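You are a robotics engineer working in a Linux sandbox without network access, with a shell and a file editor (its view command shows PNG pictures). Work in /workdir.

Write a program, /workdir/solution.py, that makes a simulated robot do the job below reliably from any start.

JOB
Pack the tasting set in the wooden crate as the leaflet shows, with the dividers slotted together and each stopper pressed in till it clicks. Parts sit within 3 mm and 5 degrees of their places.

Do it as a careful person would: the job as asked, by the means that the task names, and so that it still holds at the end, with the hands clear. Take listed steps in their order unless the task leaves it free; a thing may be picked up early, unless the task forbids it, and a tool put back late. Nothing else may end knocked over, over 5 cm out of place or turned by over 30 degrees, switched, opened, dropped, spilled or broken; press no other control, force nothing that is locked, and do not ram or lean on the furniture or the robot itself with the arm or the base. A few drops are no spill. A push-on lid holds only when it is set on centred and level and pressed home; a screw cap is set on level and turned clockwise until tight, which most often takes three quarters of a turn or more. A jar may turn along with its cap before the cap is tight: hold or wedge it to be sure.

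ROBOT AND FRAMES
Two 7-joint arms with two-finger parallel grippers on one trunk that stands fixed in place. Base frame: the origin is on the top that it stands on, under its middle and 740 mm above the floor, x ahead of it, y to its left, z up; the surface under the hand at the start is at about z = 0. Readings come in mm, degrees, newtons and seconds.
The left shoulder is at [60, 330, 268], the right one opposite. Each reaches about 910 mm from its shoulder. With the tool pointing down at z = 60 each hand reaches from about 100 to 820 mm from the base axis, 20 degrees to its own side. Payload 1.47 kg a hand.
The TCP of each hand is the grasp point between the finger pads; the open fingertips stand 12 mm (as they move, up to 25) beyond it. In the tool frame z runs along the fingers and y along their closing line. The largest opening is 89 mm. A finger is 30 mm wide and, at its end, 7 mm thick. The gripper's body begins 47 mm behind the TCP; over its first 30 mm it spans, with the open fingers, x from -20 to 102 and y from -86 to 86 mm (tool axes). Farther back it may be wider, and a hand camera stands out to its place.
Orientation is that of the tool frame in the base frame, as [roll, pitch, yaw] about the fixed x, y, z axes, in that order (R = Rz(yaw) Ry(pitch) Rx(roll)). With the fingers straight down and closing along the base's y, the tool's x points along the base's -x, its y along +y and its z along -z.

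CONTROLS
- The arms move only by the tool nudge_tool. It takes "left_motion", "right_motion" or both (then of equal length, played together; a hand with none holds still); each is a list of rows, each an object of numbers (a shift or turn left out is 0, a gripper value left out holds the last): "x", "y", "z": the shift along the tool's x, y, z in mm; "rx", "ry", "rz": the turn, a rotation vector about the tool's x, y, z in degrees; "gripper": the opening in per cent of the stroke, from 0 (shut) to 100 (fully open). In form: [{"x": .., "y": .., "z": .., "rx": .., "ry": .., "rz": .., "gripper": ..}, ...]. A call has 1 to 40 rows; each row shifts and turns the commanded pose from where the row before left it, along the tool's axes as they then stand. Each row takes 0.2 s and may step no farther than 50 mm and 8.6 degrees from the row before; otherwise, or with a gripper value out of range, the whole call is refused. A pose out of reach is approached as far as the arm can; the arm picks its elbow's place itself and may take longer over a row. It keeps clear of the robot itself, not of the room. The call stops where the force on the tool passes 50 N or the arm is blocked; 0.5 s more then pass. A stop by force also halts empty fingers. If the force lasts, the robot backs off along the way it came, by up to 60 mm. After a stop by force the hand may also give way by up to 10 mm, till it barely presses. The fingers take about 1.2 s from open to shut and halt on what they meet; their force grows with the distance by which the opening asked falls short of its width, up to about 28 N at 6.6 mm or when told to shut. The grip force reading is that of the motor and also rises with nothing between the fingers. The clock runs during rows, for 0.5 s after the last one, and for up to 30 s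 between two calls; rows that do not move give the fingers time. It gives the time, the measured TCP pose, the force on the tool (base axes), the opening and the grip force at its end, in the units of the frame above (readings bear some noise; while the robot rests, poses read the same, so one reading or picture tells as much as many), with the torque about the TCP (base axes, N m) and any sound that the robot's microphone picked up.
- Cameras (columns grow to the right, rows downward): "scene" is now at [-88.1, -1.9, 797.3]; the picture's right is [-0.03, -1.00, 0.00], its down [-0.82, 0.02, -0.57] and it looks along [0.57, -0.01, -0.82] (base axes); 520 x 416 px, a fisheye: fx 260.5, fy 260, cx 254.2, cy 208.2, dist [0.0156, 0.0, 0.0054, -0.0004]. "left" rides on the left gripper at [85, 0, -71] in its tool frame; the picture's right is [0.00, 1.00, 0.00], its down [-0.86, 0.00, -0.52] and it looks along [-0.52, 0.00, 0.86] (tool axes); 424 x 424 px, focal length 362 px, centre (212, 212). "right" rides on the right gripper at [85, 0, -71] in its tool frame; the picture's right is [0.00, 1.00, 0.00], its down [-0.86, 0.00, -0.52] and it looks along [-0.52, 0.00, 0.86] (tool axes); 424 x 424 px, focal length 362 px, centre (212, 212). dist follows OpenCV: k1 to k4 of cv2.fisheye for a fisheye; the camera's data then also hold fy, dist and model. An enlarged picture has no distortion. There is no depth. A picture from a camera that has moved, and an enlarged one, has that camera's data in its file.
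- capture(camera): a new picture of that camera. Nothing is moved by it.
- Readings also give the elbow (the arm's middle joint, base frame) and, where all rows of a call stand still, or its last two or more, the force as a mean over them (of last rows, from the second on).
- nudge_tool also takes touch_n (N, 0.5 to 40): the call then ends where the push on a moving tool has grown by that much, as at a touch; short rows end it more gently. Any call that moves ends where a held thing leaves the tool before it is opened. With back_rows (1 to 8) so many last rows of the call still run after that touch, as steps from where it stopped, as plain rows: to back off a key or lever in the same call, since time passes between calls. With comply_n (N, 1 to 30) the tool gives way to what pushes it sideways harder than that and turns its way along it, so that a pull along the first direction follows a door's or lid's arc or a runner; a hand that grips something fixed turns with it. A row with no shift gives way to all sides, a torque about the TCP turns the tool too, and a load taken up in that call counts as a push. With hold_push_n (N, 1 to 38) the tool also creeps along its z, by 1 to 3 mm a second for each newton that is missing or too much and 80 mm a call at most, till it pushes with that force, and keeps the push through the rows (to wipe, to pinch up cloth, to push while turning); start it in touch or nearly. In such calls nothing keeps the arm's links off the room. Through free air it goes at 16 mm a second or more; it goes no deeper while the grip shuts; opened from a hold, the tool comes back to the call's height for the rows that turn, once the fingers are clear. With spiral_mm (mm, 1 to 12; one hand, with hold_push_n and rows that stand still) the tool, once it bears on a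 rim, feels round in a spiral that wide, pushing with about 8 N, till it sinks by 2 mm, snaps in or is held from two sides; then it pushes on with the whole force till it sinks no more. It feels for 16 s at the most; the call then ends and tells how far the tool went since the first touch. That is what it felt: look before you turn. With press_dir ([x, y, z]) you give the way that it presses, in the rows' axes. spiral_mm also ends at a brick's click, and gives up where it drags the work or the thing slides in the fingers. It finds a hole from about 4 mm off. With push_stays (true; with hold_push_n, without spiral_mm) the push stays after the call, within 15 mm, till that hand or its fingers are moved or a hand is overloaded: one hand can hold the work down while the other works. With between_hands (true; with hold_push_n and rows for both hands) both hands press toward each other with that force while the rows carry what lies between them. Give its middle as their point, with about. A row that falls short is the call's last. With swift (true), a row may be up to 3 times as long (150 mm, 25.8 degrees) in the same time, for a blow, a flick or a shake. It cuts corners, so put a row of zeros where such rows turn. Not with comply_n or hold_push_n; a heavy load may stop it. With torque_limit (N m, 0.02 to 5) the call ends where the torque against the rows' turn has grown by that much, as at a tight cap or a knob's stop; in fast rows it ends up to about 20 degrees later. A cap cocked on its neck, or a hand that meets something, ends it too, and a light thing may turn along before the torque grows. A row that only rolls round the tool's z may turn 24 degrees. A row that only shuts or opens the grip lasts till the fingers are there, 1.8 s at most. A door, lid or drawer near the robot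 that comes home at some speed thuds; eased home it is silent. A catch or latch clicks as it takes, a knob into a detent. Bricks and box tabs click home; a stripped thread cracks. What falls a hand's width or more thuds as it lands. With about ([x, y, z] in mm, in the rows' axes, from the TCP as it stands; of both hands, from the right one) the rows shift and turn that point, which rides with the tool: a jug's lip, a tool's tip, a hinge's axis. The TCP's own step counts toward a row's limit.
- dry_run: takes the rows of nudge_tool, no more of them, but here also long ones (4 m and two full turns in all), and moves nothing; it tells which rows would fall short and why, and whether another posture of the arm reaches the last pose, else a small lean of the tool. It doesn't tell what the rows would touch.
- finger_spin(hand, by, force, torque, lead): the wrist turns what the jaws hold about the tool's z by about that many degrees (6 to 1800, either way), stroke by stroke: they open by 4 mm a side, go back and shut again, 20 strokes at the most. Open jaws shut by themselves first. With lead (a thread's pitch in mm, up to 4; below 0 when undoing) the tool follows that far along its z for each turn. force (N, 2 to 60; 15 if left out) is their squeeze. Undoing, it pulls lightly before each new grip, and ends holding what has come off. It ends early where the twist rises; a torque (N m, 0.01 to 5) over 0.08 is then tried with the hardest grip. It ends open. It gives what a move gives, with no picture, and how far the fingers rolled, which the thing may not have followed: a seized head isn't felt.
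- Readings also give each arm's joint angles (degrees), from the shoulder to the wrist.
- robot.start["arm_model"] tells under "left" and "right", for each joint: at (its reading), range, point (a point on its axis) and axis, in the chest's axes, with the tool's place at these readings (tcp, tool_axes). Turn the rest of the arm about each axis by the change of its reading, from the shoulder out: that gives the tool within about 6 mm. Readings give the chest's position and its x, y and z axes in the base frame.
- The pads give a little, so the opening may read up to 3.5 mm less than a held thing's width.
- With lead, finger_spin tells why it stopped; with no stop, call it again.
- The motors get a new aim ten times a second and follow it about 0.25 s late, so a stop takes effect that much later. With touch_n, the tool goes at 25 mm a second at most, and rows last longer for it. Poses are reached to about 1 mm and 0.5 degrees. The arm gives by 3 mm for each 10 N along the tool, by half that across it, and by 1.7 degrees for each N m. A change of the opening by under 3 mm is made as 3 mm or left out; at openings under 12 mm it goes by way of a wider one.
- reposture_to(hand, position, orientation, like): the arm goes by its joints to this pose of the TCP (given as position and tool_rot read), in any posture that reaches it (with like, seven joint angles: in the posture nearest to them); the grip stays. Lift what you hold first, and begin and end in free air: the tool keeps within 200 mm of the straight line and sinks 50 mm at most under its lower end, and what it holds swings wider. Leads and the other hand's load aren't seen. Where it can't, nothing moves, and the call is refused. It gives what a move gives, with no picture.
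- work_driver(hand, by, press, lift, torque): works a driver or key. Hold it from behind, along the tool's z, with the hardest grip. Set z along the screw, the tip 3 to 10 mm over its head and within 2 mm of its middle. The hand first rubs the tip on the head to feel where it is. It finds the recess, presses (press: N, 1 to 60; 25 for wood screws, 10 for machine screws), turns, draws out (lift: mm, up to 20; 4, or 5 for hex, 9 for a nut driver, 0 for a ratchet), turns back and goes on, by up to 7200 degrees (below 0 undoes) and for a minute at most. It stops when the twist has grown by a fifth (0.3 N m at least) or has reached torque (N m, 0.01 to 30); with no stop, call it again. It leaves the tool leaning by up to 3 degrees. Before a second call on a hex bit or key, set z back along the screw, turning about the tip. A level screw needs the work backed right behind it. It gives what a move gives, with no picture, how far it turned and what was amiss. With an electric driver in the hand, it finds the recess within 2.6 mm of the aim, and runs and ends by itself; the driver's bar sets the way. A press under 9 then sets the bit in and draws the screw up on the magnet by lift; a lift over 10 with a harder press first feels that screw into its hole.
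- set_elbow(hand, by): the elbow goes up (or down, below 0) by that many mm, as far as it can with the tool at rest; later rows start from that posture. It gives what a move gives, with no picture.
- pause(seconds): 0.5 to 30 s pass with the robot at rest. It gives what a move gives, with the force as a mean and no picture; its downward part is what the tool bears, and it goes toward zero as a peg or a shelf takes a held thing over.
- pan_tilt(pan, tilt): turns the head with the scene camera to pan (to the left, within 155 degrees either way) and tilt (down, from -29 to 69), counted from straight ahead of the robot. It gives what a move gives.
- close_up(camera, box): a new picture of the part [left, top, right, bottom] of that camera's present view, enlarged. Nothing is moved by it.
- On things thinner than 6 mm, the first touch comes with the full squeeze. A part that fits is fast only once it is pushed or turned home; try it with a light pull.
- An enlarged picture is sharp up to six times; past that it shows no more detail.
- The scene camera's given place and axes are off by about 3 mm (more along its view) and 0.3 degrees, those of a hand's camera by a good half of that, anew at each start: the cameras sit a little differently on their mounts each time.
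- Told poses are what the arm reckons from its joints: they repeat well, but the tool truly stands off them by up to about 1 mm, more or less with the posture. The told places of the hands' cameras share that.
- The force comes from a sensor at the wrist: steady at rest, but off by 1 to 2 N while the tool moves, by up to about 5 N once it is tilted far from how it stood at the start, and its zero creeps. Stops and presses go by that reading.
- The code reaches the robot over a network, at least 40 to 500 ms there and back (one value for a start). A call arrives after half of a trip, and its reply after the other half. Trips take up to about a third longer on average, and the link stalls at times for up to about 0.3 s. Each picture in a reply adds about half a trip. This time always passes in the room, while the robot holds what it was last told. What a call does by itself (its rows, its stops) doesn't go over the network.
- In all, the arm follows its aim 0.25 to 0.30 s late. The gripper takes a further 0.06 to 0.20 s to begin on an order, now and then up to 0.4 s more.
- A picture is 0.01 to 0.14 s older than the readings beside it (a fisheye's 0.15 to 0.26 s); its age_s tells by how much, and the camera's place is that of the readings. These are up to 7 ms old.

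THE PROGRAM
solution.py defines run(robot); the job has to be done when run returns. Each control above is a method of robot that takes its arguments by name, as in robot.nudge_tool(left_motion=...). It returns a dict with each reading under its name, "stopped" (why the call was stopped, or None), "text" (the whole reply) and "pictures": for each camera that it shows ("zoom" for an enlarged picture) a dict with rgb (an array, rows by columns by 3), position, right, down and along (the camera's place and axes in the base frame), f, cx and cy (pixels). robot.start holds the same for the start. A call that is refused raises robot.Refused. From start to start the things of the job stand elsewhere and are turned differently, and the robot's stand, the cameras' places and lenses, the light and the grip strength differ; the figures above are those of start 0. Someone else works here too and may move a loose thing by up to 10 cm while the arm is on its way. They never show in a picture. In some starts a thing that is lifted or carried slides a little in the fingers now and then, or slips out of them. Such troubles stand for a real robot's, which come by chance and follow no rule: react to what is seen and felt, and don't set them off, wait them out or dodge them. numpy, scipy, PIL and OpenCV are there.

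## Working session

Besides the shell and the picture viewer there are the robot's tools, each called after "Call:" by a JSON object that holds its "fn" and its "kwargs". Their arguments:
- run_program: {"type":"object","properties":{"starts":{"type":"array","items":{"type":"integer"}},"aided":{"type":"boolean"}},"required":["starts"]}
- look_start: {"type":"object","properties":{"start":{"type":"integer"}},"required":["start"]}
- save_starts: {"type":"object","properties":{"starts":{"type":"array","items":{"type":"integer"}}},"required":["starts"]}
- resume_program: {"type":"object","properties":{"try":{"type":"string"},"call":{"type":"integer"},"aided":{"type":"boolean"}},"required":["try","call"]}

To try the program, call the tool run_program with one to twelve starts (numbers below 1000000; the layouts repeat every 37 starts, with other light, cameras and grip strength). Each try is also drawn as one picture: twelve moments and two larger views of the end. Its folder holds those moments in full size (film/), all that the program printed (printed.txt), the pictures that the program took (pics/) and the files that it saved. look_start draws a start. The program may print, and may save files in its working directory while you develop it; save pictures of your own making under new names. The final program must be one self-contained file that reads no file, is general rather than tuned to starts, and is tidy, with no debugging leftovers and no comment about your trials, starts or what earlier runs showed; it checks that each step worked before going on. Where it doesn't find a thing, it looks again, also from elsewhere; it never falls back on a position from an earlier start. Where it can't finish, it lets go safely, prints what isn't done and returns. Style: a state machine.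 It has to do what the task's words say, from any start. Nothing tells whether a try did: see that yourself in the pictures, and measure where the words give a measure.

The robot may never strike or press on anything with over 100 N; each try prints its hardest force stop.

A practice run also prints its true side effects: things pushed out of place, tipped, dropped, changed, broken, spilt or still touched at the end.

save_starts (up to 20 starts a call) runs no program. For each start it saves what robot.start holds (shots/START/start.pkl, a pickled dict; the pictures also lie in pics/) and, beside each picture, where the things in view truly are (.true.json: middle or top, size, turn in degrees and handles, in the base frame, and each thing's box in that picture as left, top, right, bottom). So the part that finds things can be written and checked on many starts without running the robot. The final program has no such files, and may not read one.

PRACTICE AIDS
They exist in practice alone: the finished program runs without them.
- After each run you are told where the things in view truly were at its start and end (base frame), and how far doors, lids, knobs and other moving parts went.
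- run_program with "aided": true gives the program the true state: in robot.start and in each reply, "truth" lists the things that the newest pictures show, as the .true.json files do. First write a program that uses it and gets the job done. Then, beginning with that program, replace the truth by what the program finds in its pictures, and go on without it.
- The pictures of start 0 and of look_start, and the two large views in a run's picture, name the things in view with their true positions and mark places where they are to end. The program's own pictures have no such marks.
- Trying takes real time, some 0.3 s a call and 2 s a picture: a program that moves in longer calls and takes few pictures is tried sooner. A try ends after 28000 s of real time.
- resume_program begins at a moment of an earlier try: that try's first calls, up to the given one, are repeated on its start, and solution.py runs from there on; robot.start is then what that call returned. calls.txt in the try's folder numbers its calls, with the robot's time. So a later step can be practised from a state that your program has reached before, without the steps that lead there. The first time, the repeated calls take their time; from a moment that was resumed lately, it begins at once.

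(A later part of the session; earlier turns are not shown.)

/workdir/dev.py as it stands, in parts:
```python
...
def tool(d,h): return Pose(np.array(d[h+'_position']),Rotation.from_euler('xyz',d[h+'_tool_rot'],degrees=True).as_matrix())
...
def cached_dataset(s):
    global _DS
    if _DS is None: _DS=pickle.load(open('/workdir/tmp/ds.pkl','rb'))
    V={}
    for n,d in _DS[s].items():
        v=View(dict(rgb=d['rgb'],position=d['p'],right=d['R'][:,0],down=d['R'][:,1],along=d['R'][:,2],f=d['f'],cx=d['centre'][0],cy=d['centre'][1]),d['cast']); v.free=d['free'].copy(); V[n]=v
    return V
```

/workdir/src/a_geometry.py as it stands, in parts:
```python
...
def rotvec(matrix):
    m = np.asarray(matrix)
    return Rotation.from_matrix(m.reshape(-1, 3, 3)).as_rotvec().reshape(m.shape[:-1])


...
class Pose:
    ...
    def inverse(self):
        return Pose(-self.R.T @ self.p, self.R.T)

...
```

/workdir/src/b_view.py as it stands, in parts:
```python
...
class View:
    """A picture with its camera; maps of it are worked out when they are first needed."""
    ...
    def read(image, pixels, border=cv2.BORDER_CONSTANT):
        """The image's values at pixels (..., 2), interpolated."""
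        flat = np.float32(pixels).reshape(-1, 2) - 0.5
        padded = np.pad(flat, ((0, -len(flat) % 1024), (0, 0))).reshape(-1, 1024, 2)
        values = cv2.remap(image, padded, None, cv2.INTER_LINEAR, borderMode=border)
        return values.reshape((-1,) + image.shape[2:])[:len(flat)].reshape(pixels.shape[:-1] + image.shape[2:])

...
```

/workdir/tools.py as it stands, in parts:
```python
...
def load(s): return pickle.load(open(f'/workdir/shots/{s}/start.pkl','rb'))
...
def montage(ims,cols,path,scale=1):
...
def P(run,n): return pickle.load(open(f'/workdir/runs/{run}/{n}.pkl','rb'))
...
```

```bash
cd /workdir && cat src/e_solids.py src/f_dividers.py
```

```text
# ---------------------------------------------------------------- glasses, bottles and stoppers

class Shape:
    """A solid of revolution. Heights count from its middle; its outline runs from the foot to the top."""

    def __init__(self, name, outline, rings, spacing, stances, cork=0.0):
        self.name, self.stances = name, stances      # the middle's height and the axis's rise as it may rest
        outline = np.array(outline, float)
        self.half = outline[-1, 0] / 2
        self.outline = outline - [self.half, 0]
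        self.radius, self.coloured_from = outline[:, 1].max(), cork - self.half - 0.1
        closed = np.vstack([(-self.half, 0), self.outline, (self.half, 0)])
        faces = unit(np.diff(closed, axis=0) * [1, -1])[:, ::-1]     # outward normals, as (axial, radial)
        bands = [(a + (b - a) * (i + 0.5) / n, face, dist(a, b) / n) for a, b, face in zip(closed, closed[1:], faces)
                 for n in [max(1, round(dist(a, b) / spacing))] for i in range(n)]
        skin = [(*self.ring(h, r, angle), *self.ring(*face, angle), 2 * math.pi * r * width / count)
                for k, ((h, r), face, width) in enumerate(bands) for count in [max(3, round(6.3 * r / spacing))]
                for angle in 2 * math.pi * (np.arange(count) + k / 2) / count]
        self.skin = np.array(skin)                   # point, normal, area
        self.coloured = self.skin[:, 2] > self.coloured_from
        self.flanks = np.array([(a + (b - a) * t).tolist() + [*face, dist(a, b) / n]
                                for a, b, face in zip(closed, closed[1:], faces) if face[1] > 0.5
                                for n in [max(1, round(2 * dist(a, b) / spacing))] for t in (np.arange(n) + 0.5) / n])
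        self.corners = [(*closed[i], faces[i - 1], faces[i], weight) for i, weight in rings]

    @staticmethod
    def ring(height, radius, angle):
        return radius * math.cos(angle), radius * math.sin(angle), height

    def radius_at(self, height):
        return np.interp(height, *self.outline.T)

    def distance(self, height, radius):
        """Roughly how far points lie outside it."""
        side = radius - self.radius_at(height)
        for h, r in self.outline:
            side = np.minimum(side, np.hypot(radius - r, height - h))
        end = np.abs(height) - self.half
        return np.hypot(side.clip(0), end.clip(0)) + np.maximum(side, end).clip(None, 0)


UP = math.pi / 2
CORK_LENGTH = 13.0
GOOD_FIT = 0.38      # the edge score of a solid that is really there
GLASS = Shape("glass", [(0, 18), (60, 22)], [(1, 0.6), (2, 1.5)], 10, [(30, UP), (20, rad(3.8)), (30, -UP)])
BOTTLE = Shape("bottle", [(0, 22), (56, 22), (65, 18.5), (75, 10), (90, 10), (90.5, 11.5), (95, 11.5)],
               [(1, 0.7), (7, 2.0)], 11, [(47.5, UP), (22, 0.0)])
STOPPER = Shape("stopper", [(0, 7), (CORK_LENGTH, 7), (CORK_LENGTH + 0.01, 12), (24, 12)], [(3, 1.0), (4, 1.5)], 4,
                [(12, UP), (12, 0.0), (11, rad(21)), (12, -UP)], CORK_LENGTH)


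def frames(axes):
    """Rotation matrices whose z axes are these."""
    x = unit(np.cross(axes, [0.61, 0.79, 0.03]))
    return np.stack([x, np.cross(axes, x), axes], -1)


@dataclass(eq=False)
class Solid:
    shape: Shape
    colour: str
    p: np.ndarray        # its middle
    axis: np.ndarray     # from its foot to its top
    fit: float = 0.0     # how well it lay on the edges in the pictures

    def __str__(self):
        return self.shape.name if self.shape is STOPPER else f"{self.colour} {self.shape.name}"

    def moved(self, pose):
        return replace(self, p=pose.out(self.p), axis=pose.R @ self.axis)

    def along(self, height):
        return self.p + np.multiply.outer(height, self.axis)

    def skin(self):
        return Pose(self.p, frames(self.axis)).out(self.shape.skin[:, :3])

    def distance(self, points):
        height = (points - self.p) @ self.axis
        return self.shape.distance(height, np.linalg.norm(points - self.along(height), axis=-1))

    @property
    def tilt(self):
        return math.acos(np.clip(self.axis[2], -1, 1))

    @property
    def lowest(self):
        h, r = self.shape.outline.T
        return float((self.p[2] + h * self.axis[2] - r * math.sin(self.tilt)).min())

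    def silhouette(self, view, grow=0.0):
        """Its outline's filling, as a picture."""
        image = np.zeros(view.free.shape, np.uint8)
        frame, around = Pose(self.p, frames(self.axis)), heading(np.linspace(0, 2 * math.pi, 20))
        rings = [view.project(frame.out((r + grow) * around + h * (1 + grow / self.shape.half) * Z))
                 for h, r in self.shape.outline]
        if view.pose.into(self.p)[2] > 50:
            for pair in zip(rings, rings[1:]):
                cv2.fillConvexPoly(image, cv2.convexHull(np.vstack(pair).clip(-3000, 3000).astype(np.int32)), 1)
        return image > 0


def facing_skin(view, shape, p, axes):
    """For a batch of poses: pixels of the skin, and how much of the silhouette each one stands for."""
    R = frames(axes)
    towards = unit(view.pose.p - p)[:, None] @ R
    areas = shape.skin[:, 6] * dot(shape.skin[:, 3:6], towards).clip(0)
    for step in (3, 8, 14) if shape is STOPPER else ():
        x, y, z = np.moveaxis(shape.skin[:, :3] + step * towards, -1, 0)
        areas *= (np.abs(z) > shape.half) | (np.hypot(x, y) > shape.radius_at(z) - 0.1)
    return view.project(shape.skin[:, :3] @ R.swapaxes(-1, -2) + p[:, None]), areas


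def outline_edges(eye, shape, p, axes):
    """For a batch of poses: points, outward normals and lengths of the edges that show from the eye."""
    offset = eye - p
    height = dot(offset, axes)[:, None]
    near = unit(offset - height * axes + 1e-6)
    away = dot(offset, near)[:, None]
    side = np.cross(axes, near)

    def place(h, radial, cos, sin):
        return h[..., None] * axes[:, None] + radial[..., None] * (cos[..., None] * near[:, None] + sin[..., None] * side[:, None])
    parts = []
    h, r, axial, radial, length = shape.flanks.T
    cos = (r - (height - h) * axial / radial) / np.maximum(away, 1e-6)
    length = length * ramp(np.abs(cos), 1, 0.8) * (away / np.hypot(away, height)) ** (4 if shape is GLASS else 2)
    length = length * (h > shape.coloured_from)
    cos = cos.clip(-1, 1)
    for sin in (np.sqrt(1 - cos ** 2), -np.sqrt(1 - cos ** 2)):
        parts.append((place(h, r, cos, sin), place(axial, radial, cos, sin), length))
    angle = np.linspace(0, 2 * math.pi, 24, endpoint=False)[None]
    cos, sin = np.cos(angle), np.sin(angle)
    for h, r, below, above, weight in shape.corners:
        front = [ramp((axial * (height - h) + radial * (away * cos - r)) / np.hypot(away, height), -0.05, 0.05)
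                 for axial, radial in (below, above)]
        point = place(np.array(h), np.array(r), cos, sin)
        normal = unit(np.cross(place(np.array(0.0), np.array(1.0), -sin, cos), offset[:, None] - point))
        normal *= np.sign(dot(normal, place(*np.array(below + above), cos, sin)))[..., None]
        parts.append((point, normal, weight * r * 0.26 * np.abs(front[0] - front[1])))
        if shape is GLASS and h > 0:
            outward = normal * np.sign(dot(normal, place(np.array(0.0), np.array(1.0), cos, sin)))[..., None]
            steep = ramp(height / np.hypot(away, height), 0.75, 0.95)
            parts.append((point, outward, weight * r * 0.26 * front[0] * front[1] * steep))
    points, normals, lengths = (np.concatenate(part, 1) for part in zip(*parts))
    return points + p[:, None], normals, lengths


def edge_score(views, solid, p, axes, mm):
    """How well outlines at these poses lie on edges of the solid's colour; close views count most."""
    total = weight = 1e-6
    for view in views:
        points, normals, lengths = outline_edges(view.pose.p, solid.shape, p, axes)
        blur, reach = reach_for(view, solid.p, mm)
        lengths = lengths / max(view.pixel_size(solid.p), 0.3)
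        total = total + (lengths * soft(view.steps(view.tint(solid.colour, blur), points, normals, reach), 0.15)).sum(1)
        weight = weight + lengths[0] @ (0.2 + 0.8 * view.sees(points[0]))
    return total / weight


def area_score(views, images, shape, p, axes):
    """The sum of the images (a channel for colour, one for cork) over the silhouettes, in square mm."""
    total = 0
    for view, image in zip(views, images):
        pixels, areas = facing_skin(view, shape, p, axes)
        values = view.read(image, pixels)
        values = np.where(shape.coloured, values[..., 0], values[..., 1])
        clear = 1 if shape is STOPPER else 1.5 * areas / shape.skin[:, 6]      # glass seen at a slant shows no colour
        total = total + (areas * np.where(values < 0, clear * values, values)).sum(1)
    return total


def showing(view, solid):
    """The part of its silhouette that is in view, and the part of that which has its colour."""
    pixels, areas = facing_skin(view, solid.shape, solid.p[None], solid.axis[None])
    areas = areas * solid.shape.coloured
    seen = areas * view.read(view.free, pixels)
    return seen.sum() / areas.sum(), (seen * view.read(view.mask(solid.colour), pixels)).sum() / max(seen.sum(), 1e-6)


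def fit_solid(views, solid, shift, swing, sizes=(2.0, 0.7), trust=0.004):
    """Fit a solid to its edges. It may shift by about each row of shift and swing by about each row of swing."""
    views = [view for view in views if showing(view, solid)[0] > 0.25]
    shift, swing = np.reshape(shift, (-1, 3)), np.reshape(swing, (-1, 3))

    def poses(rows):
        return solid.p + rows[:, :len(shift)] @ shift, turn(rows[:, len(shift):] @ swing) @ solid.axis
    row, value = np.zeros(len(shift) + len(swing)), 0.0
    for k, mm in enumerate(sizes if views else ()):
        row, value = maximise(lambda rows: edge_score(views, solid, *poses(rows), mm) - trust * (rows ** 2).sum(1),
                              row, np.full(len(row), 0.4 ** k), 4 + len(row) // 2, 20 + 8 * len(row))
    p, axis = poses(row[None])
    return replace(solid, p=p[0], axis=axis[0]), value


def settle(views, solid, ground, spread=3.0):
    """Fit a solid that rests on something. One that stands is set squarely on the ground, unless it plainly leans."""
    square, square_value = None, -1.0
    if abs(solid.axis[2]) > math.cos(rad(7)):
        square, _ = fit_solid(views, solid, spread * np.eye(3)[:2], [], (2.0,))
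        square = replace(square, p=np.append(square.p[:2], ground(square.p[None])[0] + solid.shape.half),
                         axis=np.sign(solid.axis[2]) * Z)
        square, square_value = fit_solid(views, square, 1.5 * np.eye(3)[:2], [], (1.2, 0.7))
        feet = square.p + 0.8 * solid.shape.radius * heading(np.arange(8) * math.pi / 4)
        if np.ptp(ground(feet)) < 1 and square_value > GOOD_FIT:
            return square, square_value
    free, value = fit_solid(views, solid, spread * np.diag([1, 1, 0.7]), rad(7) * frames(solid.axis).T[:2])
    return (square, square_value) if square_value > 0.87 * value else (free, value)


def resting(rows, stance, ground):
    """Middles and axes for rows of x, y and yaw."""
    height, rise = stance
    return (np.column_stack([rows[:, :2], ground(rows) + height]),
            math.cos(rise) * heading(rows[:, 2]) + math.sin(rise) * Z)


class Finder:
    """Finds solids one by one, each time the one that explains most of the coloured pixels still left."""

    def __init__(self, views, ground, region):
        self.views, self.ground, self.region = views, ground, region
        self.left = [view.free.copy() for view in views]
        self.known = []

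    def explain(self, solid):
        self.known.append(solid)
        for view, left in zip(self.views, self.left):
            left[solid.silhouette(view, 1.5)] = 0

    def evidence(self, colour):
        images = []
        for view, left in zip(self.views, self.left):
            own = view.mask(colour)
            other = sum(view.mask(name) for name in COLOURS if name != colour) + 0.6 * view.mask("yellow")
            other = other.clip(0, 1) * (colour in COLOURS)
            cork = (view.mask("cork") - 0.35) * (1 - own) - own if colour == "brown" else own
            images.append(left[..., None] * np.dstack([own - 0.7 * (1 - own) * (1 - other), cork]))
        return images

    def seeds(self, images, shape):
        """The places where most views agree on the colour."""
        step = shape.radius / 4
        low, high = self.region
        grid = np.stack(np.meshgrid(np.arange(low[0], high[0], step), np.arange(low[1], high[1], step), [0.0]), -1)[:, :, 0]
        grid[..., 2] = self.ground(grid.reshape(-1, 3)).reshape(grid.shape[:2]) + shape.radius + 2
        doubt = 0.15 if shape is STOPPER else 0.7
        votes = sum(view.at(image, grid)[..., 0].clip(-doubt) for view, image in zip(self.views, images))
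        votes = cv2.GaussianBlur(votes, (0, 0), 2)
        peaks = (votes == cv2.dilate(votes, np.ones((9, 9)))) & (votes > 0.1)
        return grid[peaks][np.argsort(-votes[peaks])]

    def guesses(self, views, images, shape, colour, seed):
        """The best pose of each stance near a seed, with its score."""
        found = []
        for stance in shape.stances:
            def score(rows):
                return area_score(views, images, shape, *resting(rows, stance, self.ground))
            lying = abs(stance[1]) < UP
            starts = np.array([(*seed[:2], yaw) for yaw in np.arange(16 if lying else 1) * math.pi / 8])
            start = starts[score(starts).argmax()]
            for flip in (0, math.pi) if lying else (0,):
                row, value = maximise(score, start + [0, 0, flip], [0.3 * shape.half] * 2 + [0.25], 5, 30)
                p, axis = resting(row[None], stance, self.ground)
                if all(other.distance(p)[0] > 0.5 * shape.radius for other in self.known):
                    found.append((value, Solid(shape, colour, p[0], axis[0])))
        return found

    def next(self, shapes, colour):
        """The best solid of these shapes and this colour, if there is one."""
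        evidence = self.evidence(colour)
        for seed in self.seeds(evidence, shapes[0])[:4]:
            near = seed + 30 * heading(np.arange(4) * UP)
            views, images = zip(*[pair for pair in zip(self.views, evidence) if pair[0].sees(near).any()])
            options = [option for shape in shapes for option in self.guesses(views, images, shape, colour, seed)]
            options.sort(key=lambda option: -option[0])
            top, fits = options[0][0] if options else 0.0, []
            for area, guess in options[:4]:
                if area > 0.6 * max(top, guess.shape.radius ** 2):
                    solid, solid.fit = settle(views, guess, self.ground)
                    area = area_score(views, images, solid.shape, solid.p[None], solid.axis[None])[0]
                    doubt = (solid.shape is GLASS) * (0.25 if solid.axis[2] < -0.5 else 0.1)    # it fits inside a bottle
                    fits.append((solid.fit + area / top - doubt, solid))
            if fits:
                return max(fits, key=lambda fit: fit[0])[1]
        return None

# ---------------------------------------------------------------- dividers

LONG, SHORT, DIVIDER_HEIGHT, DIVIDER_THICKNESS, SLOT_MOUTH = 231.0, 166.0, 45.0, 3.0, 10.0


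def top_edges(length, spacing):
    """The long edges of a divider's top. Its frame lies at the middle of its foot, with x along it."""
    edges = mirrored(line((-length / 2, DIVIDER_THICKNESS / 2, DIVIDER_HEIGHT),
                          (length / 2, DIVIDER_THICKNESS / 2, DIVIDER_HEIGHT), Y, spacing), 1)
    from_slot = np.abs(edges[:, :1] - [-PITCH, 0, PITCH]).min(1)
    return edges[from_slot > SLOT_MOUTH / 2] if length == LONG else edges


def divider_score(views, length, p, R, mm):
    """How clearly a standing divider shows: by its bright top, and by its ends against the mat."""
    x, top = length / 2, DIVIDER_HEIGHT
    tips = mirrored(line((x, -1, top), (x, 1, top), X, 0.7), 0)
    ends = mirrored(line((x, 0, 8), (x, 0, top), X, 4), 0)
    return (0.6 * bright_steps(views, top_edges(length, 4 * max(mm, 2)), p, R, min(mm, 2))
            + 0.15 * bright_steps(views, tips, p, R, mm) - 0.25 * grey_steps(views, ends, p, R, mm))


@dataclass(eq=False)
class Divider:
    length: float
    pose: Pose

    def __str__(self):
        return "long divider" if self.length == LONG else "short divider"

    def moved(self, pose):
        return replace(self, pose=pose @ self.pose)

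    def skin(self):
        return self.pose.out(box_points((-self.length / 2, self.length / 2), (0, 0), (0, DIVIDER_HEIGHT), 15))

    def distance(self, points):
        return box_distance(self.pose.into(points) - DIVIDER_HEIGHT / 2 * Z,
                            np.array([self.length, DIVIDER_THICKNESS, DIVIDER_HEIGHT]) / 2)


def fit_divider(views, divider, sizes=(2.0, 0.8)):
    pose, value = fit_flat(lambda p, R, mm: divider_score(views, divider.length, p, R, mm),
                           as_row(divider.pose), MAT_TOP, sizes, 100)
    return replace(divider, pose=pose), value


def find_dividers(views, mat, lengths):
    """The dividers of these lengths that stand in the rack, on the left part of the mat."""
    rows = np.stack(np.meshgrid(np.arange(-330, -200, 8.0), np.arange(-120, 140, 1.5), np.radians([-2, 0, 2])), -1).reshape(-1, 3)
    rows = np.column_stack([mat.out(rows * [1, 1, 0])[:, :2], rows[:, 2] + mat.yaw])
    found, scores = [], {length: divider_score(views, length, *flat_poses(rows, MAT_TOP), 4) for length in set(lengths)}
    for length in sorted(lengths, reverse=True):
        free = np.ones(len(rows), bool)
        for other in found:
            free &= np.abs(other.pose.into(rows)[:, 1]) > 25
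        x, y, yaw = rows[free][scores[length][free].argmax()]
        divider, value = fit_divider(views, Divider(length, flat_pose(x, y, MAT_TOP, yaw)), (4, 2, 0.8))
        divider.q = value
        if value > 0.25:
            found.append(divider)
    return found


DIVIDER_SEATS = ([Divider(LONG, flat_pose(0, y, CRATE_FLOOR, 0)) for y in (PITCH / 2, -PITCH / 2)]
                 + [Divider(SHORT, flat_pose(x, 0, CRATE_FLOOR, math.pi / 2)) for x in (0, PITCH, -PITCH)])


def grid_edges(seats):
    """The edges of the crate's rim and of the dividers that sit in it."""
    return np.vstack([CRATE_EDGES] + [np.hstack(placed(top_edges(seat.length, 7), seat.pose.p, seat.pose.R)) for seat in seats])
```

```bash
cd /workdir && cat dev.py tools.py base.py tmp/sol.py tmp/fix.py
```

```text
import sys,glob,time; sys.path.insert(0,'/workdir')
from tools import *
for _f in sorted(glob.glob('/workdir/src/*.py')): exec(compile(open(_f).read(),_f,'exec'))
np.set_printoptions(precision=1,suppress=True,linewidth=170)
def tool(d,h): return Pose(np.array(d[h+'_position']),Rotation.from_euler('xyz',d[h+'_tool_rot'],degrees=True).as_matrix())
def hide(v,st,own=None): hide_robot(v,{h:np.radians(st[h+'_joint angles']) for h in SIDE},{h:tool(st,h) for h in SIDE},{h:st[h+'_finger_gap'] for h in SIDE},own)
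MOUNT=Pose(CAMERA_AT,turn(np.radians([-24.39,-24.39,87.58])))
def dataset(s):
    r='009_start%d'%s; V={}
    for h,names in (('right','ABCD'),('left','RK')):
        C={n:P(r,n) for n in names}; cast=np.median([colour_cast(c['rgb']) for c in C.values()],0)
        vs=[View(c,cast) for c in C.values()]
        for v in vs: v.pose=MOUNT
        sh,q=calibrate_mount(vs)
        for n,v in zip(names,vs):
            v.pose=tool(C[n]['state'],h)@MOUNT.shifted(sh); hide(v,C[n]['state'],h); V[n]=v
    cast=colour_cast(P(r,'SR')['rgb'])
    for n in ('SL','SR'):
        c=P(r,n); V[n]=View(c,cast); hide(V[n],c['state'])
    return V
def draw(v,pts,col=(255,0,0),im=None,k=2):
    if im is None:
        im=cv2.resize(v.rgb,None,fx=k,fy=k,interpolation=cv2.INTER_CUBIC); fr=cv2.resize(v.free,None,fx=k,fy=k)<.5; im[fr]=im[fr]//2+np.uint8([60,0,60])
    for u in v.project(np.reshape(pts,(-1,3))):
        if abs(u).max()<1e4: cv2.circle(im,tuple((u*k).astype(int)),0 if k<2 else 1,col,-1)
    return im

_DS=None
def cached_dataset(s):
    global _DS
    if _DS is None: _DS=pickle.load(open('/workdir/tmp/ds.pkl','rb'))
    V={}
    for n,d in _DS[s].items():
        v=View(dict(rgb=d['rgb'],position=d['p'],right=d['R'][:,0],down=d['R'][:,1],along=d['R'][:,2],f=d['f'],cx=d['centre'][0],cy=d['centre'][1]),d['cast']); v.free=d['free'].copy(); V[n]=v
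    return V
import pickle, json, numpy as np, cv2
from PIL import Image
def load(s): return pickle.load(open(f'/workdir/shots/{s}/start.pkl','rb'))
def truth(s):
    out={}
    for c in ('scene','left','right'):
        for t in json.load(open(f'/workdir/shots/{s}/pics/000_{c}.true.json'))['things']:
            out[(t['name'],tuple(t['centre']))]=t
    return list(out.values())
def montage(ims,cols,path,scale=1):
    h=max(i.shape[0] for i in ims); w=max(i.shape[1] for i in ims)
    rows=(len(ims)+cols-1)//cols
    M=np.zeros((rows*h,cols*w,3),np.uint8)
    for k,i in enumerate(ims):
        if i.ndim==2: i=np.dstack([i]*3)
        M[k//cols*h:k//cols*h+i.shape[0],k%cols*w:k%cols*w+i.shape[1]]=i
    if scale!=1: M=cv2.resize(M,None,fx=scale,fy=scale,interpolation=cv2.INTER_CUBIC)
    Image.fromarray(M).save(path)
def project(cam,P):
    P=np.asarray(P,float)
    R=np.array([cam['right'],cam['down'],cam['along']]); q=(P-np.array(cam['position']))@R.T
    x,y,z=q[...,0],q[...,1],q[...,2]
    if cam.get('model')=='fisheye':
        r=np.hypot(x,y); th=np.arctan2(r,z); k=cam['dist']
        td=th*(1+k[0]*th**2+k[1]*th**4+k[2]*th**6+k[3]*th**8); s=td/np.maximum(r,1e-9)
        return np.stack([cam['cx']+cam['f']*x*s,cam['cy']+cam['fy']*y*s],-1)
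    return np.stack([cam['cx']+cam['f']*x/z,cam['cy']+cam['f']*y/z],-1)
def ortho(cam,x0,x1,y0,y1,z,res):
    xs=np.arange(x1,x0,-res); ys=np.arange(y1,y0,-res)
    X,Y=np.meshgrid(xs,ys,indexing='ij')
    uv=project(cam,np.stack([X,Y,np.full_like(X,z)],-1)).astype(np.float32)
    return cv2.remap(cam['rgb'],uv[...,0],uv[...,1],cv2.INTER_CUBIC)
def P(run,n): return pickle.load(open(f'/workdir/runs/{run}/{n}.pkl','rb'))
def ray(cam,uv):
    uv=np.asarray(uv,float)
    return np.array(cam['along'])+((uv[...,0:1]-cam['cx'])*np.array(cam['right'])+(uv[...,1:2]-cam['cy'])*np.array(cam['down']))/cam['f']
def hit(cam,uv,val,ax=2):
    d=ray(cam,uv); o=np.array(cam['position']); return o+d*((val-o[ax])/d[...,ax:ax+1])
def plane(cam,o,u,v,a0,a1,b0,b1,res,grid=5):
    "picture resampled on a plane: columns along u from a0, rows along v from b1 down; with grid ticks"
    A,Bv=np.meshgrid(np.arange(a0,a1,res),np.arange(b1,b0,-res))
    uv=project(cam,np.array(o,float)+A[...,None]*np.array(u,float)+Bv[...,None]*np.array(v,float)).astype(np.float32)
    im=cv2.remap(cam['rgb'],uv[...,0],uv[...,1],cv2.INTER_CUBIC).copy()
    im=(255*(im/255.)**0.75).astype(np.uint8)
    if grid:
        for a in np.arange(np.ceil(a0/grid)*grid,a1,grid):
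            for b in np.arange(np.ceil(b0/grid)*grid,b1,grid):
                cv2.circle(im,(int(round((a-a0)/res)),int(round((b1-b)/res))),1,(255,255,0),-1)
            if a%(2*grid)==0: cv2.putText(im,'%d'%a,(int((a-a0)/res)-8,12),0,.4,(0,255,255),1)
        for b in np.arange(np.ceil(b0/grid)*grid,b1,grid):
            if b%(2*grid)==0: cv2.putText(im,'%d'%b,(0,int((b1-b)/res)+4),0,.4,(0,255,255),1)
    return im
STARTS=[37,40,42,44,47,48,55,56,57,58,63,65]
def alltruth(s):
    out={}
    for n in ('A','B','C','D','SR','SL','K','R'):
        for t in P('009_start%d'%s,n)['truth']:
            c=np.array(t['centre'])
            if not any(u['name']==t['name'] and np.linalg.norm(c-u['centre'])<5 for u in out.values()): out[len(out)]=t
    return list(out.values())
import numpy as np, cv2, pickle, math, time
from scipy.spatial.transform import Rotation as Rot
np.set_printoptions(precision=1,suppress=True,linewidth=170)
def rpy(a): return Rot.from_euler('xyz',a,degrees=True).as_matrix()
def rz(a): return Rot.from_euler('z',a,degrees=True).as_matrix()
def ry(a): return Rot.from_euler('y',a,degrees=True).as_matrix()
def down(yaw=0,lean=0):
    return rz(yaw)@ry(lean)@np.diag([-1.,1,-1])
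def project(cam,P):
    P=np.asarray(P,float)
    R=np.array([cam['right'],cam['down'],cam['along']]); q=(P-np.array(cam['position']))@R.T
    x,y,z=q[...,0],q[...,1],q[...,2]
    if cam.get('model')=='fisheye':
        r=np.hypot(x,y); th=np.arctan2(r,z); k=cam['dist']
        td=th*(1+k[0]*th**2+k[1]*th**4+k[2]*th**6+k[3]*th**8); s=td/np.maximum(r,1e-9)
        return np.stack([cam['cx']+cam['f']*x*s,cam['cy']+cam['fy']*y*s],-1)
    return np.stack([cam['cx']+cam['f']*x/z,cam['cy']+cam['f']*y/z],-1)
class B:
    def __init__(s,robot):
        s.r=robot; s.last=robot.start; s.cmd={h:s.pose(h) for h in ('left','right')}; s.shots={}
    def pose(s,h): return np.array(s.last[h+'_position'],float), rpy(s.last[h+'_tool_rot'])
    def rows(s,h,p,R=None,step=45,g=None):
        p0,R0=s.cmd[h]; p=np.array(p,float); R=R0 if R is None else R
        rv=Rot.from_matrix(R0.T@R).as_rotvec()
        n=max(1,math.ceil(np.linalg.norm(p-p0)/step),math.ceil(np.degrees(np.linalg.norm(rv))/8))
        out=[]
        for i in range(n):
            Ri=R0@Rot.from_rotvec(rv*i/n).as_matrix()
            d=Ri.T@(p-p0)/n; w=np.degrees(rv)/n
            r=dict(x=d[0],y=d[1],z=d[2],rx=w[0],ry=w[1],rz=w[2])
            r={k:float(v) for k,v in r.items()}
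            if g is not None: r['gripper']=g
            out.append(r)
        return out,R
    def show(s,h,tag):
        L=s.last; print(tag,h,L[h+'_position'],L[h+'_tool_rot'],'F',L[h+'_wrist_force'],'gap',L[h+'_finger_gap'],L[h+'_finger_force'],'q',L[h+'_joint angles'],'|',L['stopped'],L['clock'],[l for l in L['text'].split('\n') if not l.startswith(('left_','right_','chest','clock','head','left joints','right joints'))])
    def go(s,h,p,R=None,step=45,g=None,still=2,**kw):
        rows,R=s.rows(h,p,R,step,g)
        s.last=s.r.nudge_tool(**{h+'_motion':rows+[{}]*still},**kw)
        s.cmd[h]=(np.array(p,float),R)
        s.show(h,'go %s'%np.array(p,float))
        if s.last['stopped']: s.sync(h)
        return s.last
    def sync(s,h):
        s.last=s.r.pause(seconds=0.5); s.cmd[h]=s.pose(h); s.show(h,'  sync')
    def grip(s,h,g):
        s.last=s.r.nudge_tool(**{h+'_motion':[{'gripper':g},{},{}]}); s.show(h,'grip %s'%g)
    def rep(s,h,p,R,like=None):
        kw={} if like is None else dict(like=list(map(float,like)))
        s.last=s.r.reposture_to(hand=h,position=list(map(float,p)),orientation=list(map(float,Rot.from_matrix(R).as_euler('xyz',degrees=True))),**kw)
        s.show(h,'rep'); s.sync(h)
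    def keep(s,name,r):
        cam=dict(list(r['pictures'].values())[0]); cam['truth']=r.get('truth'); cam['state']={k:v for k,v in s.last.items() if k not in('pictures','text','truth')}
        s.shots[name]=cam; pickle.dump(cam,open(name+'.pkl','wb')); return cam
    def cap(s,c,name): return s.keep(name,s.r.capture(camera=c))
    def handcam(s,h):
        p,R=s.pose(h)
        return dict(position=p+R@[85,0,-71],right=R@[0,1,0],down=R@[-.8557,0,-.5174],along=R@[-.5174,0,.8557],f=362,cx=212,cy=212)
    def zoom(s,c,P,half,name,cam=None):
        cam=cam or s.handcam(c); u,v=project(cam,P); d=np.linalg.norm(np.array(P)-cam['position']); w=half*cam['f']/d
        return s.keep(name,s.r.close_up(camera=c,box=[max(0.,float(u-w)),max(0.,float(v-w)),min(520. if c=='scene' else 424.,float(u+w)),min(416. if c=='scene' else 424.,float(v+w))]))
    def aim(s,h,P,dist,yaw,elev):
        """put the hand's camera dist from P, looking along yaw, down by elev; tool is 31 deg steeper"""
        R=down(yaw,elev-58.84); a=R@[-.5174,0,.8557]
        s.go(h,np.array(P)-a*dist-R@[85,0,-71],R)
exec(open('/workdir/dev.py').read())
ims=[]
for s in map(int,sys.argv[1:]) if len(sys.argv)>1 else STARTS:
    V=cached_dataset(s); T=alltruth(s); t0=time.time()
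    S=[V['SL'],V['SR']]; H=[V[n] for n in 'ABCD']
    crate,q=find_crate(S); mat,qm=find_mat(S); C,qc=fit_crate([V['C']],crate,(5,2.5,.8)); mat,_=fit_mat(H,mat); mount=register(S,C,mat)
    for v in S: v.pose=v.pose@mount
    def ground(p,all=False):
        q=np.abs(mat.into(np.c_[p[:,:2],np.zeros(len(p))])[:,:2]); z=9.0*(q<MAT_HALF).all(1)
        return np.c_[z,z*0,z*0+9,z*0+12] if all else z
    leaf,_=find_leaflet(S+[V['A'],V['C']],mat)
    for v in V.values(): v.hide(leaf.out([(x,0,0)+t*LEAFLET_UP for x in (-200,200) for t in (15,300)]))
    t1=time.time()
    F=Finder(H+S,ground,((-60,-600),(690,300))); found=[]; log=[]
    for col in COLOURS[::-1]:
        need=[BOTTLE,GLASS,GLASS,GLASS]
        while need:
            b=F.next(list(dict.fromkeys(need)),col)
            if b is None: log.append('MISSING %s'%col); break
            found.append(b[1]); need.remove(b[1].shape); F.explain(b[1]); b[1].q=b[2:]
    t2=time.time()
    for k in range(3):
        b=F.next([STOPPER],'brown')
        if b is None: log.append('MISSING stopper'); break
        found.append(b[1]); F.explain(b[1]); log.append('st %s t%.0f q%.2f a%.0f'%(b[1].p,np.degrees(b[1].tilt),b[2],b[3]))
    errs=[]
    for t in T:
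        if 'bottle' in t['name'] or 'glass' in t['name']:
            c=[f for f in found if f.colour in t['name'] and f.shape.name in t['name']]
            if not c: continue
            f=min(c,key=lambda f:dist(f.p,t['centre'])); e=f.p-t['centre']; et=np.degrees(f.tilt)-t['tilt']; errs.append(dist(e))
            if dist(e)>3 or abs(et)>4: log.append('%s %s e=%s tilt %d/%.0f q%.2f a%.0f'%(f,t['centre'],e,t['tilt'],np.degrees(f.tilt),*f.q))
    print(s,'err med %.1f'%np.median(errs),'minq %.2f mina %.0f'%tuple(np.min([f.q for f in found if f.shape is not STOPPER],0)),'t %.1f %.1f %.1f'%(t1-t0,t2-t1,time.time()-t2),' | '.join(log))
    if len(sys.argv)>1:
      for n in ('A','B','D'):
        v=V[n]; pts=[]
        for f in found:
            p,_,w=outline_edges(v.pose.p,f.shape,f.p[None],f.axis[None]); pts.append(p[w>0.2])
        ims.append(cv2.resize(draw(v,np.vstack(pts),(255,255,255)),(640,640),interpolation=cv2.INTER_AREA))
if ims: montage(ims,3,'tmp/m.png')
exec(open('/workdir/dev.py').read())
ims=[]
for s in STARTS:
    V=cached_dataset(s); T=alltruth(s); d=max([t['centre'] for t in T if 'short' in t['name']]); c0=np.array([d[0],d[1]-260,0])
    S=[V['SL'],V['SR']]; H=[V[n] for n in 'ABCD']
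    crate,q=find_crate(S); mat,qm=find_mat(S); C,qc=fit_crate([V['C']],crate,(5,2.5,.8))
    mat2,qm2=fit_mat(H+[V['R']],mat); mount=register(S,C,mat2)
    for v in S: v.pose=v.pose@mount
    leaf,ql=find_leaflet(S+[V['A'],V['C']],mat2); st,qs=find_stand(S+[V['C'],V['B'],V['K']],mat2); t0=time.time()
    D=find_dividers([V['R'],V['SL']],mat2,[LONG]*2+[SHORT]*3)
    err=[min([(x.pose.p-t['centre'])[:2] for t in T if str(x)==t['name']],key=dist) for x in D]
    print(s,'mat',(mat2.p-c0)[:2],'%.1f %.2f'%(np.degrees(mat2.yaw),qm),'leaf',(leaf.p-c0)[:2],'%.0f %.2f'%(np.degrees(leaf.yaw),ql),'st',(st.p-c0)[:2],'%.2f'%qs,'div',np.ravel(err),'%.2f'%min(x.q for x in D),'t %.1f'%(time.time()-t0))
    if s in (56,47):
      for n in ('SL','C','K'):
        ims.append(cv2.resize(draw(V[n],np.vstack([mat2.out(MAT_EDGES[:,:3]),leaf.out(LEAFLET_EDGES[:,:3]),st.out(STAND_EDGES[:,:3]),stand_holes(st)]+[x.pose.out(top_edges(x.length,10)[:,:3]) for x in D])),(600,600),interpolation=cv2.INTER_AREA))
montage(ims,3,'tmp/m.png')
```

```bash
cd /workdir && ls; ls runs; ls runs/011_start0 | head -80; ls tmp | head -100; python3 -c "
from tools import *
ims=[load(s)['pictures']['scene']['rgb'][40:330,60:500] for s in range(0,12)]
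montage(ims,3,'tmp/m.png',1.3)"
```

```text
base.py
dev.py
kin.py
pics
runs
shots
solution.py
src
start0
tmp
tools.py
002_start1
004_start0
005_start28
006_start0
007_start0
008_start3
009_start37
009_start40
009_start42
009_start44
009_start47
009_start48
009_start55
009_start56
009_start57
009_start58
009_start63
009_start65
010_start0
011_start0
012_start0
013_start0
014_start0
S.pkl
blueshot_held.pkl
blueshot_over.pkl
blueshot_pre.pkl
calls.txt
d0_sc.pkl
d1_sc.pkl
d2_sc.pkl
d3_sc.pkl
d4_sc.pkl
div_done.pkl
done.pkl
film
film.png
greenbottle_held.pkl
greenbottle_over.pkl
greenbottle_pre.pkl
orangebottle_held.pkl
orangebottle_over.pkl
orangebottle_pre.pkl
orangeshot_held.pkl
orangeshot_over.pkl
orangeshot_pre.pkl
pics
printed.txt
solution.py
stopper.pkl
col.py
collect.py
ds.pkl
e_dbg.py
fing.py
fix.py
hue.py
m.png
m2.png
masks.py
size.py
sol.py
sol2.py
t.py
```

View /workdir/tmp/m.png

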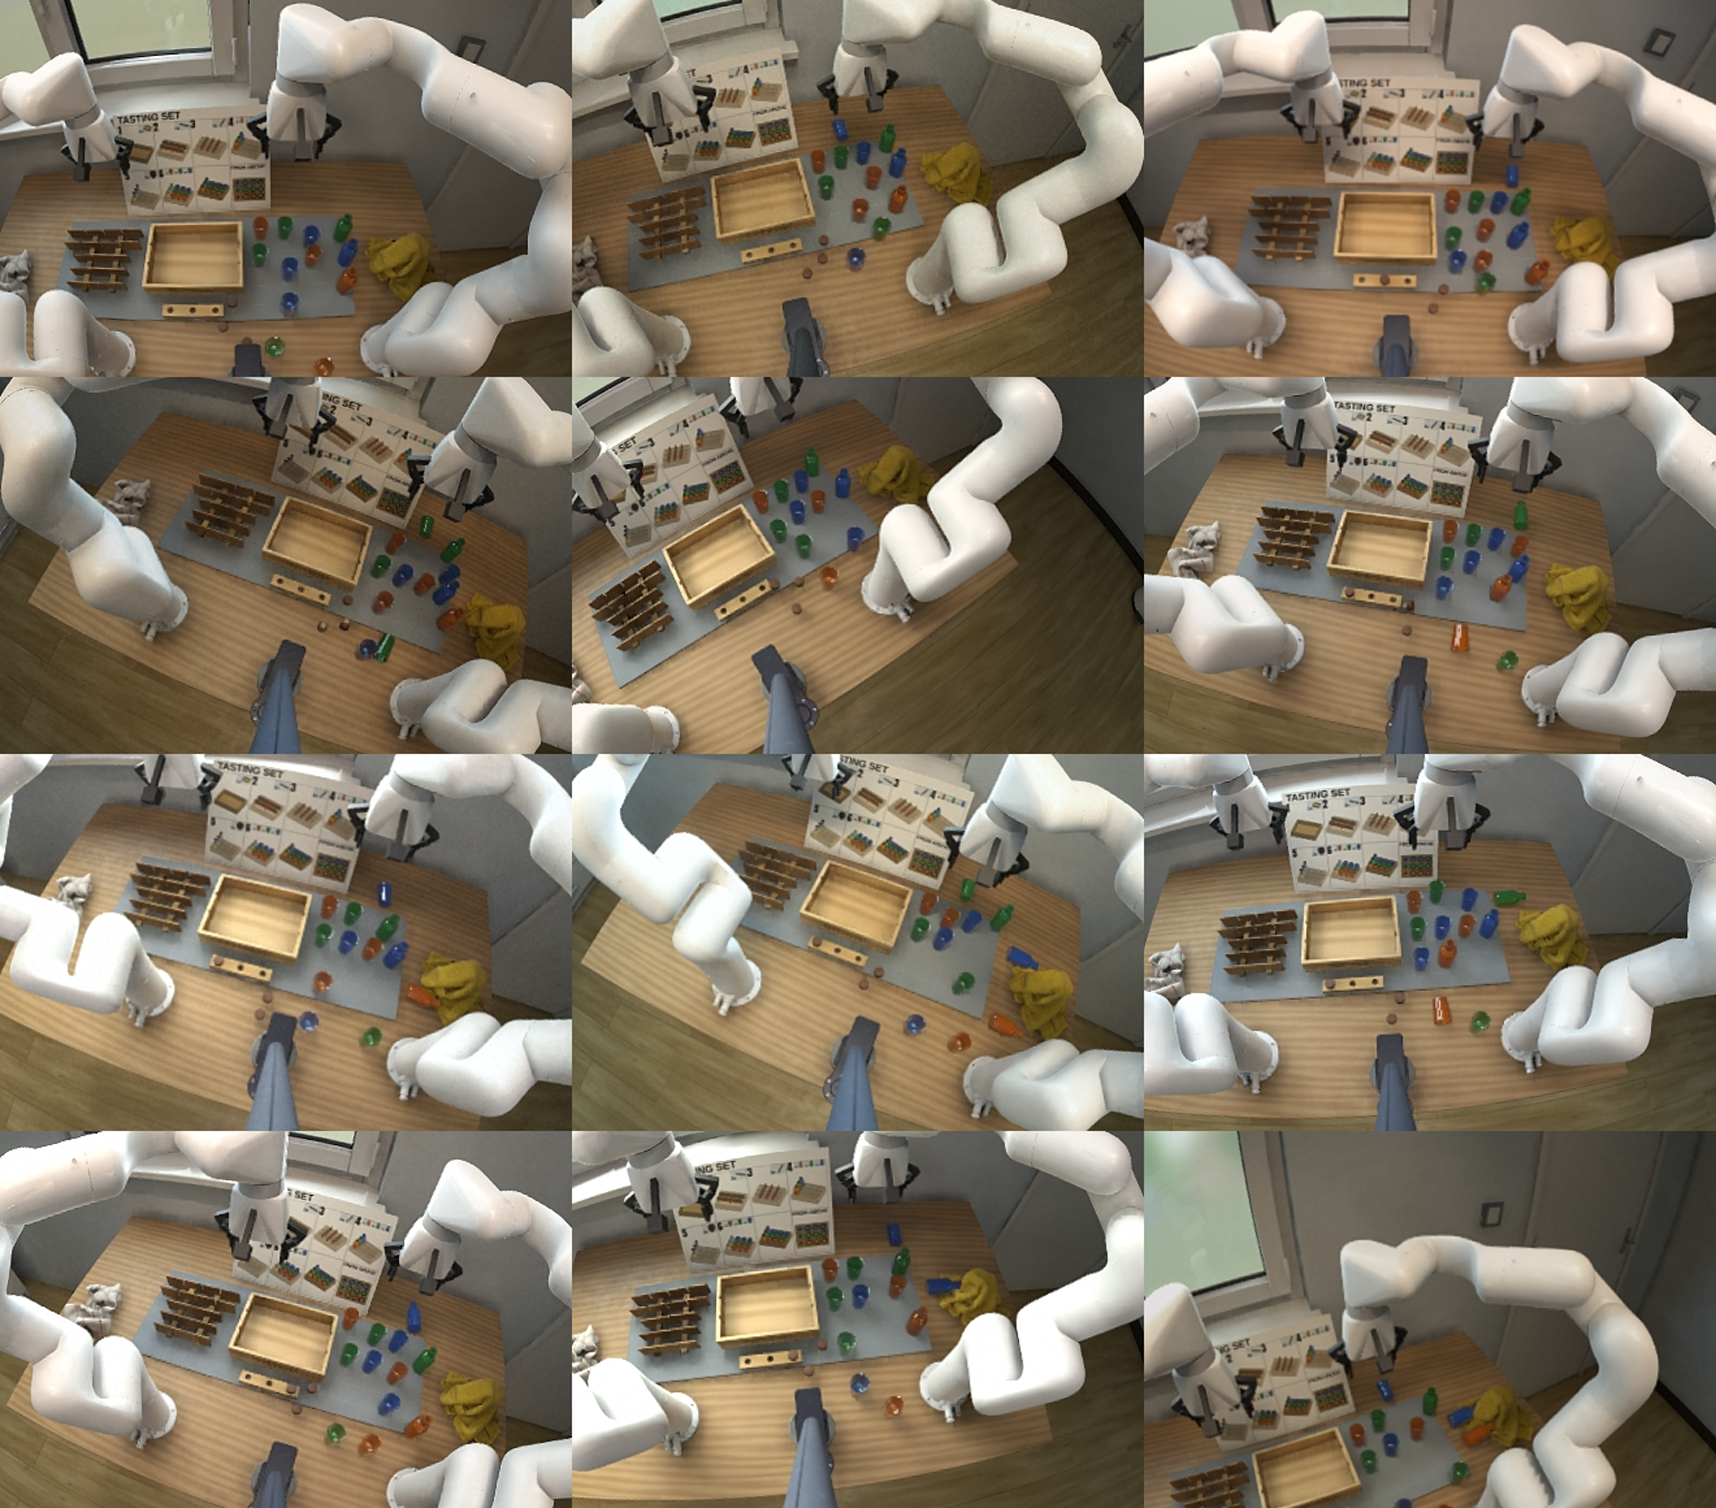

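```bash
cd /workdir
cat > tmp/t.py <<'E'
exec(open('/workdir/dev.py').read())
ims=[]
for s in (40,57):
    V=cached_dataset(s)
    ims+= [cv2.resize(V['R'].rgb,(560,560),interpolation=cv2.INTER_CUBIC), cv2.resize(V['SL'].rgb,(560,560),interpolation=cv2.INTER_CUBIC)]
import os
print(os.listdir('runs/010_start0'))
ims+=[cv2.resize(P('011_start0',n)['rgb'],(560,560),interpolation=cv2.INTER_CUBIC) for n in ('d0_sc','d2_sc')]
montage(ims,3,'tmp/m.png')
for s in range(0,37,6):
    d=load(s)
    for h in SIDE:
        m=tool(d,h).inverse()@View(d['pictures'][h]).pose
        print(s,h,m.p,np.degrees(rotvec(m.R)).round(2),d['pictures'][h]['f'],end=' | ')
    print()
c=P('011_start0','greenbottle_pre'); print({k:v for k,v in c.items() if k not in('rgb','truth','state')}); print(c['rgb'].shape, tool(c['state'],'right').inverse()@View(c).pose)
c=P('011_start0','stopper'); print({k:v for k,v in c.items() if k not in('rgb','truth','state')}); print(c['rgb'].shape)
E
python3 tmp/t.py; ls runs/013_start0
```

```text
['l1_over.pkl', 'l1_sc.pkl', 's0_sc.pkl', 'film', 'calls.txt', 'solution.py', 'l1_pre.pkl', 'l0_held.pkl', 'div_done.pkl', 'l0_sc.pkl', 'l0_pre.pkl', 's1_over.pkl', 's2_sc.pkl', 'S.pkl', 's2_over.pkl', 's0_over.pkl', 's1_sc.pkl', 'l1_held.pkl', 'printed.txt', 'l0_over.pkl', 'pics', 'film.png']
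0 left [ 85.7  -0.6 -71. ] [-24.5 -24.4  87.7] 362.5 | 0 right [ 85.4  -0.7 -70.3] [-24.4 -24.4  87.6] 362.5 | 
6 left [ 84.6  -0.2 -70.8] [-24.4 -24.5  87.6] 362.5 | 6 right [ 84.2  -0.5 -70.4] [-24.4 -24.5  87.5] 362.5 | 
12 left [ 85.3  -0.2 -71. ] [-24.4 -24.4  87.6] 362.5 | 12 right [ 85.8  -0.2 -70.6] [-24.4 -24.5  87.6] 362.5 | 
18 left [ 84.6  -0.2 -70.5] [-24.4 -24.4  87.6] 362.5 | 18 right [ 84.6  -0.5 -70.3] [-24.5 -24.4  87.5] 362.5 | 
24 left [ 85.3   0.6 -70.9] [-24.3 -24.4  87.6] 362.5 | 24 right [ 85.9   0.7 -70.7] [-24.3 -24.4  87.6] 362.5 | 
30 left [ 85.8  -0.  -70.7] [-24.3 -24.3  87.6] 362.5 | 30 right [ 85.8  -0.2 -70.4] [-24.4 -24.3  87.6] 362.5 | 
36 left [ 85.2  -0.7 -70.8] [-24.3 -24.4  87.6] 362.5 | 36 right [ 85.   -1.1 -70.4] [-24.3 -24.4  87.5] 362.5 | 
{'position': array([ 442.5, -204.5,  259.8]), 'right': array([ 0.7, -0.7, -0. ]), 'down': array([-0.6, -0.6,  0.5]), 'along': array([-0.4, -0.4, -0.9]), 'f': 362.5, 'cx': 212.0, 'cy': 212.0, 'age_s': 0.042}
(424, 424, 3) Pose(p=array([ 84.3,   0.1, -70.4]), R=array([[-0. , -0.9, -0.5],
       [ 1. , -0. , -0. ],
       [-0. , -0.5,  0.9]]))
{'position': array([334.3,  -0.6, 270.8]), 'right': array([ 0., -1., -0.]), 'down': array([-0.9, -0. ,  0.5]), 'along': array([-0.5, -0. , -0.9]), 'f': 362.5, 'cx': 212.0, 'cy': 212.0, 'age_s': 0.038}
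(424, 424, 3)
after.pkl
afterz.pkl
calls.txt
film
film.png
held.pkl
heldz.pkl
in2.pkl
in4.pkl
in8.pkl
look.pkl
over.pkl
over2.pkl
pics
pre.pkl
printed.txt
solution.py
```

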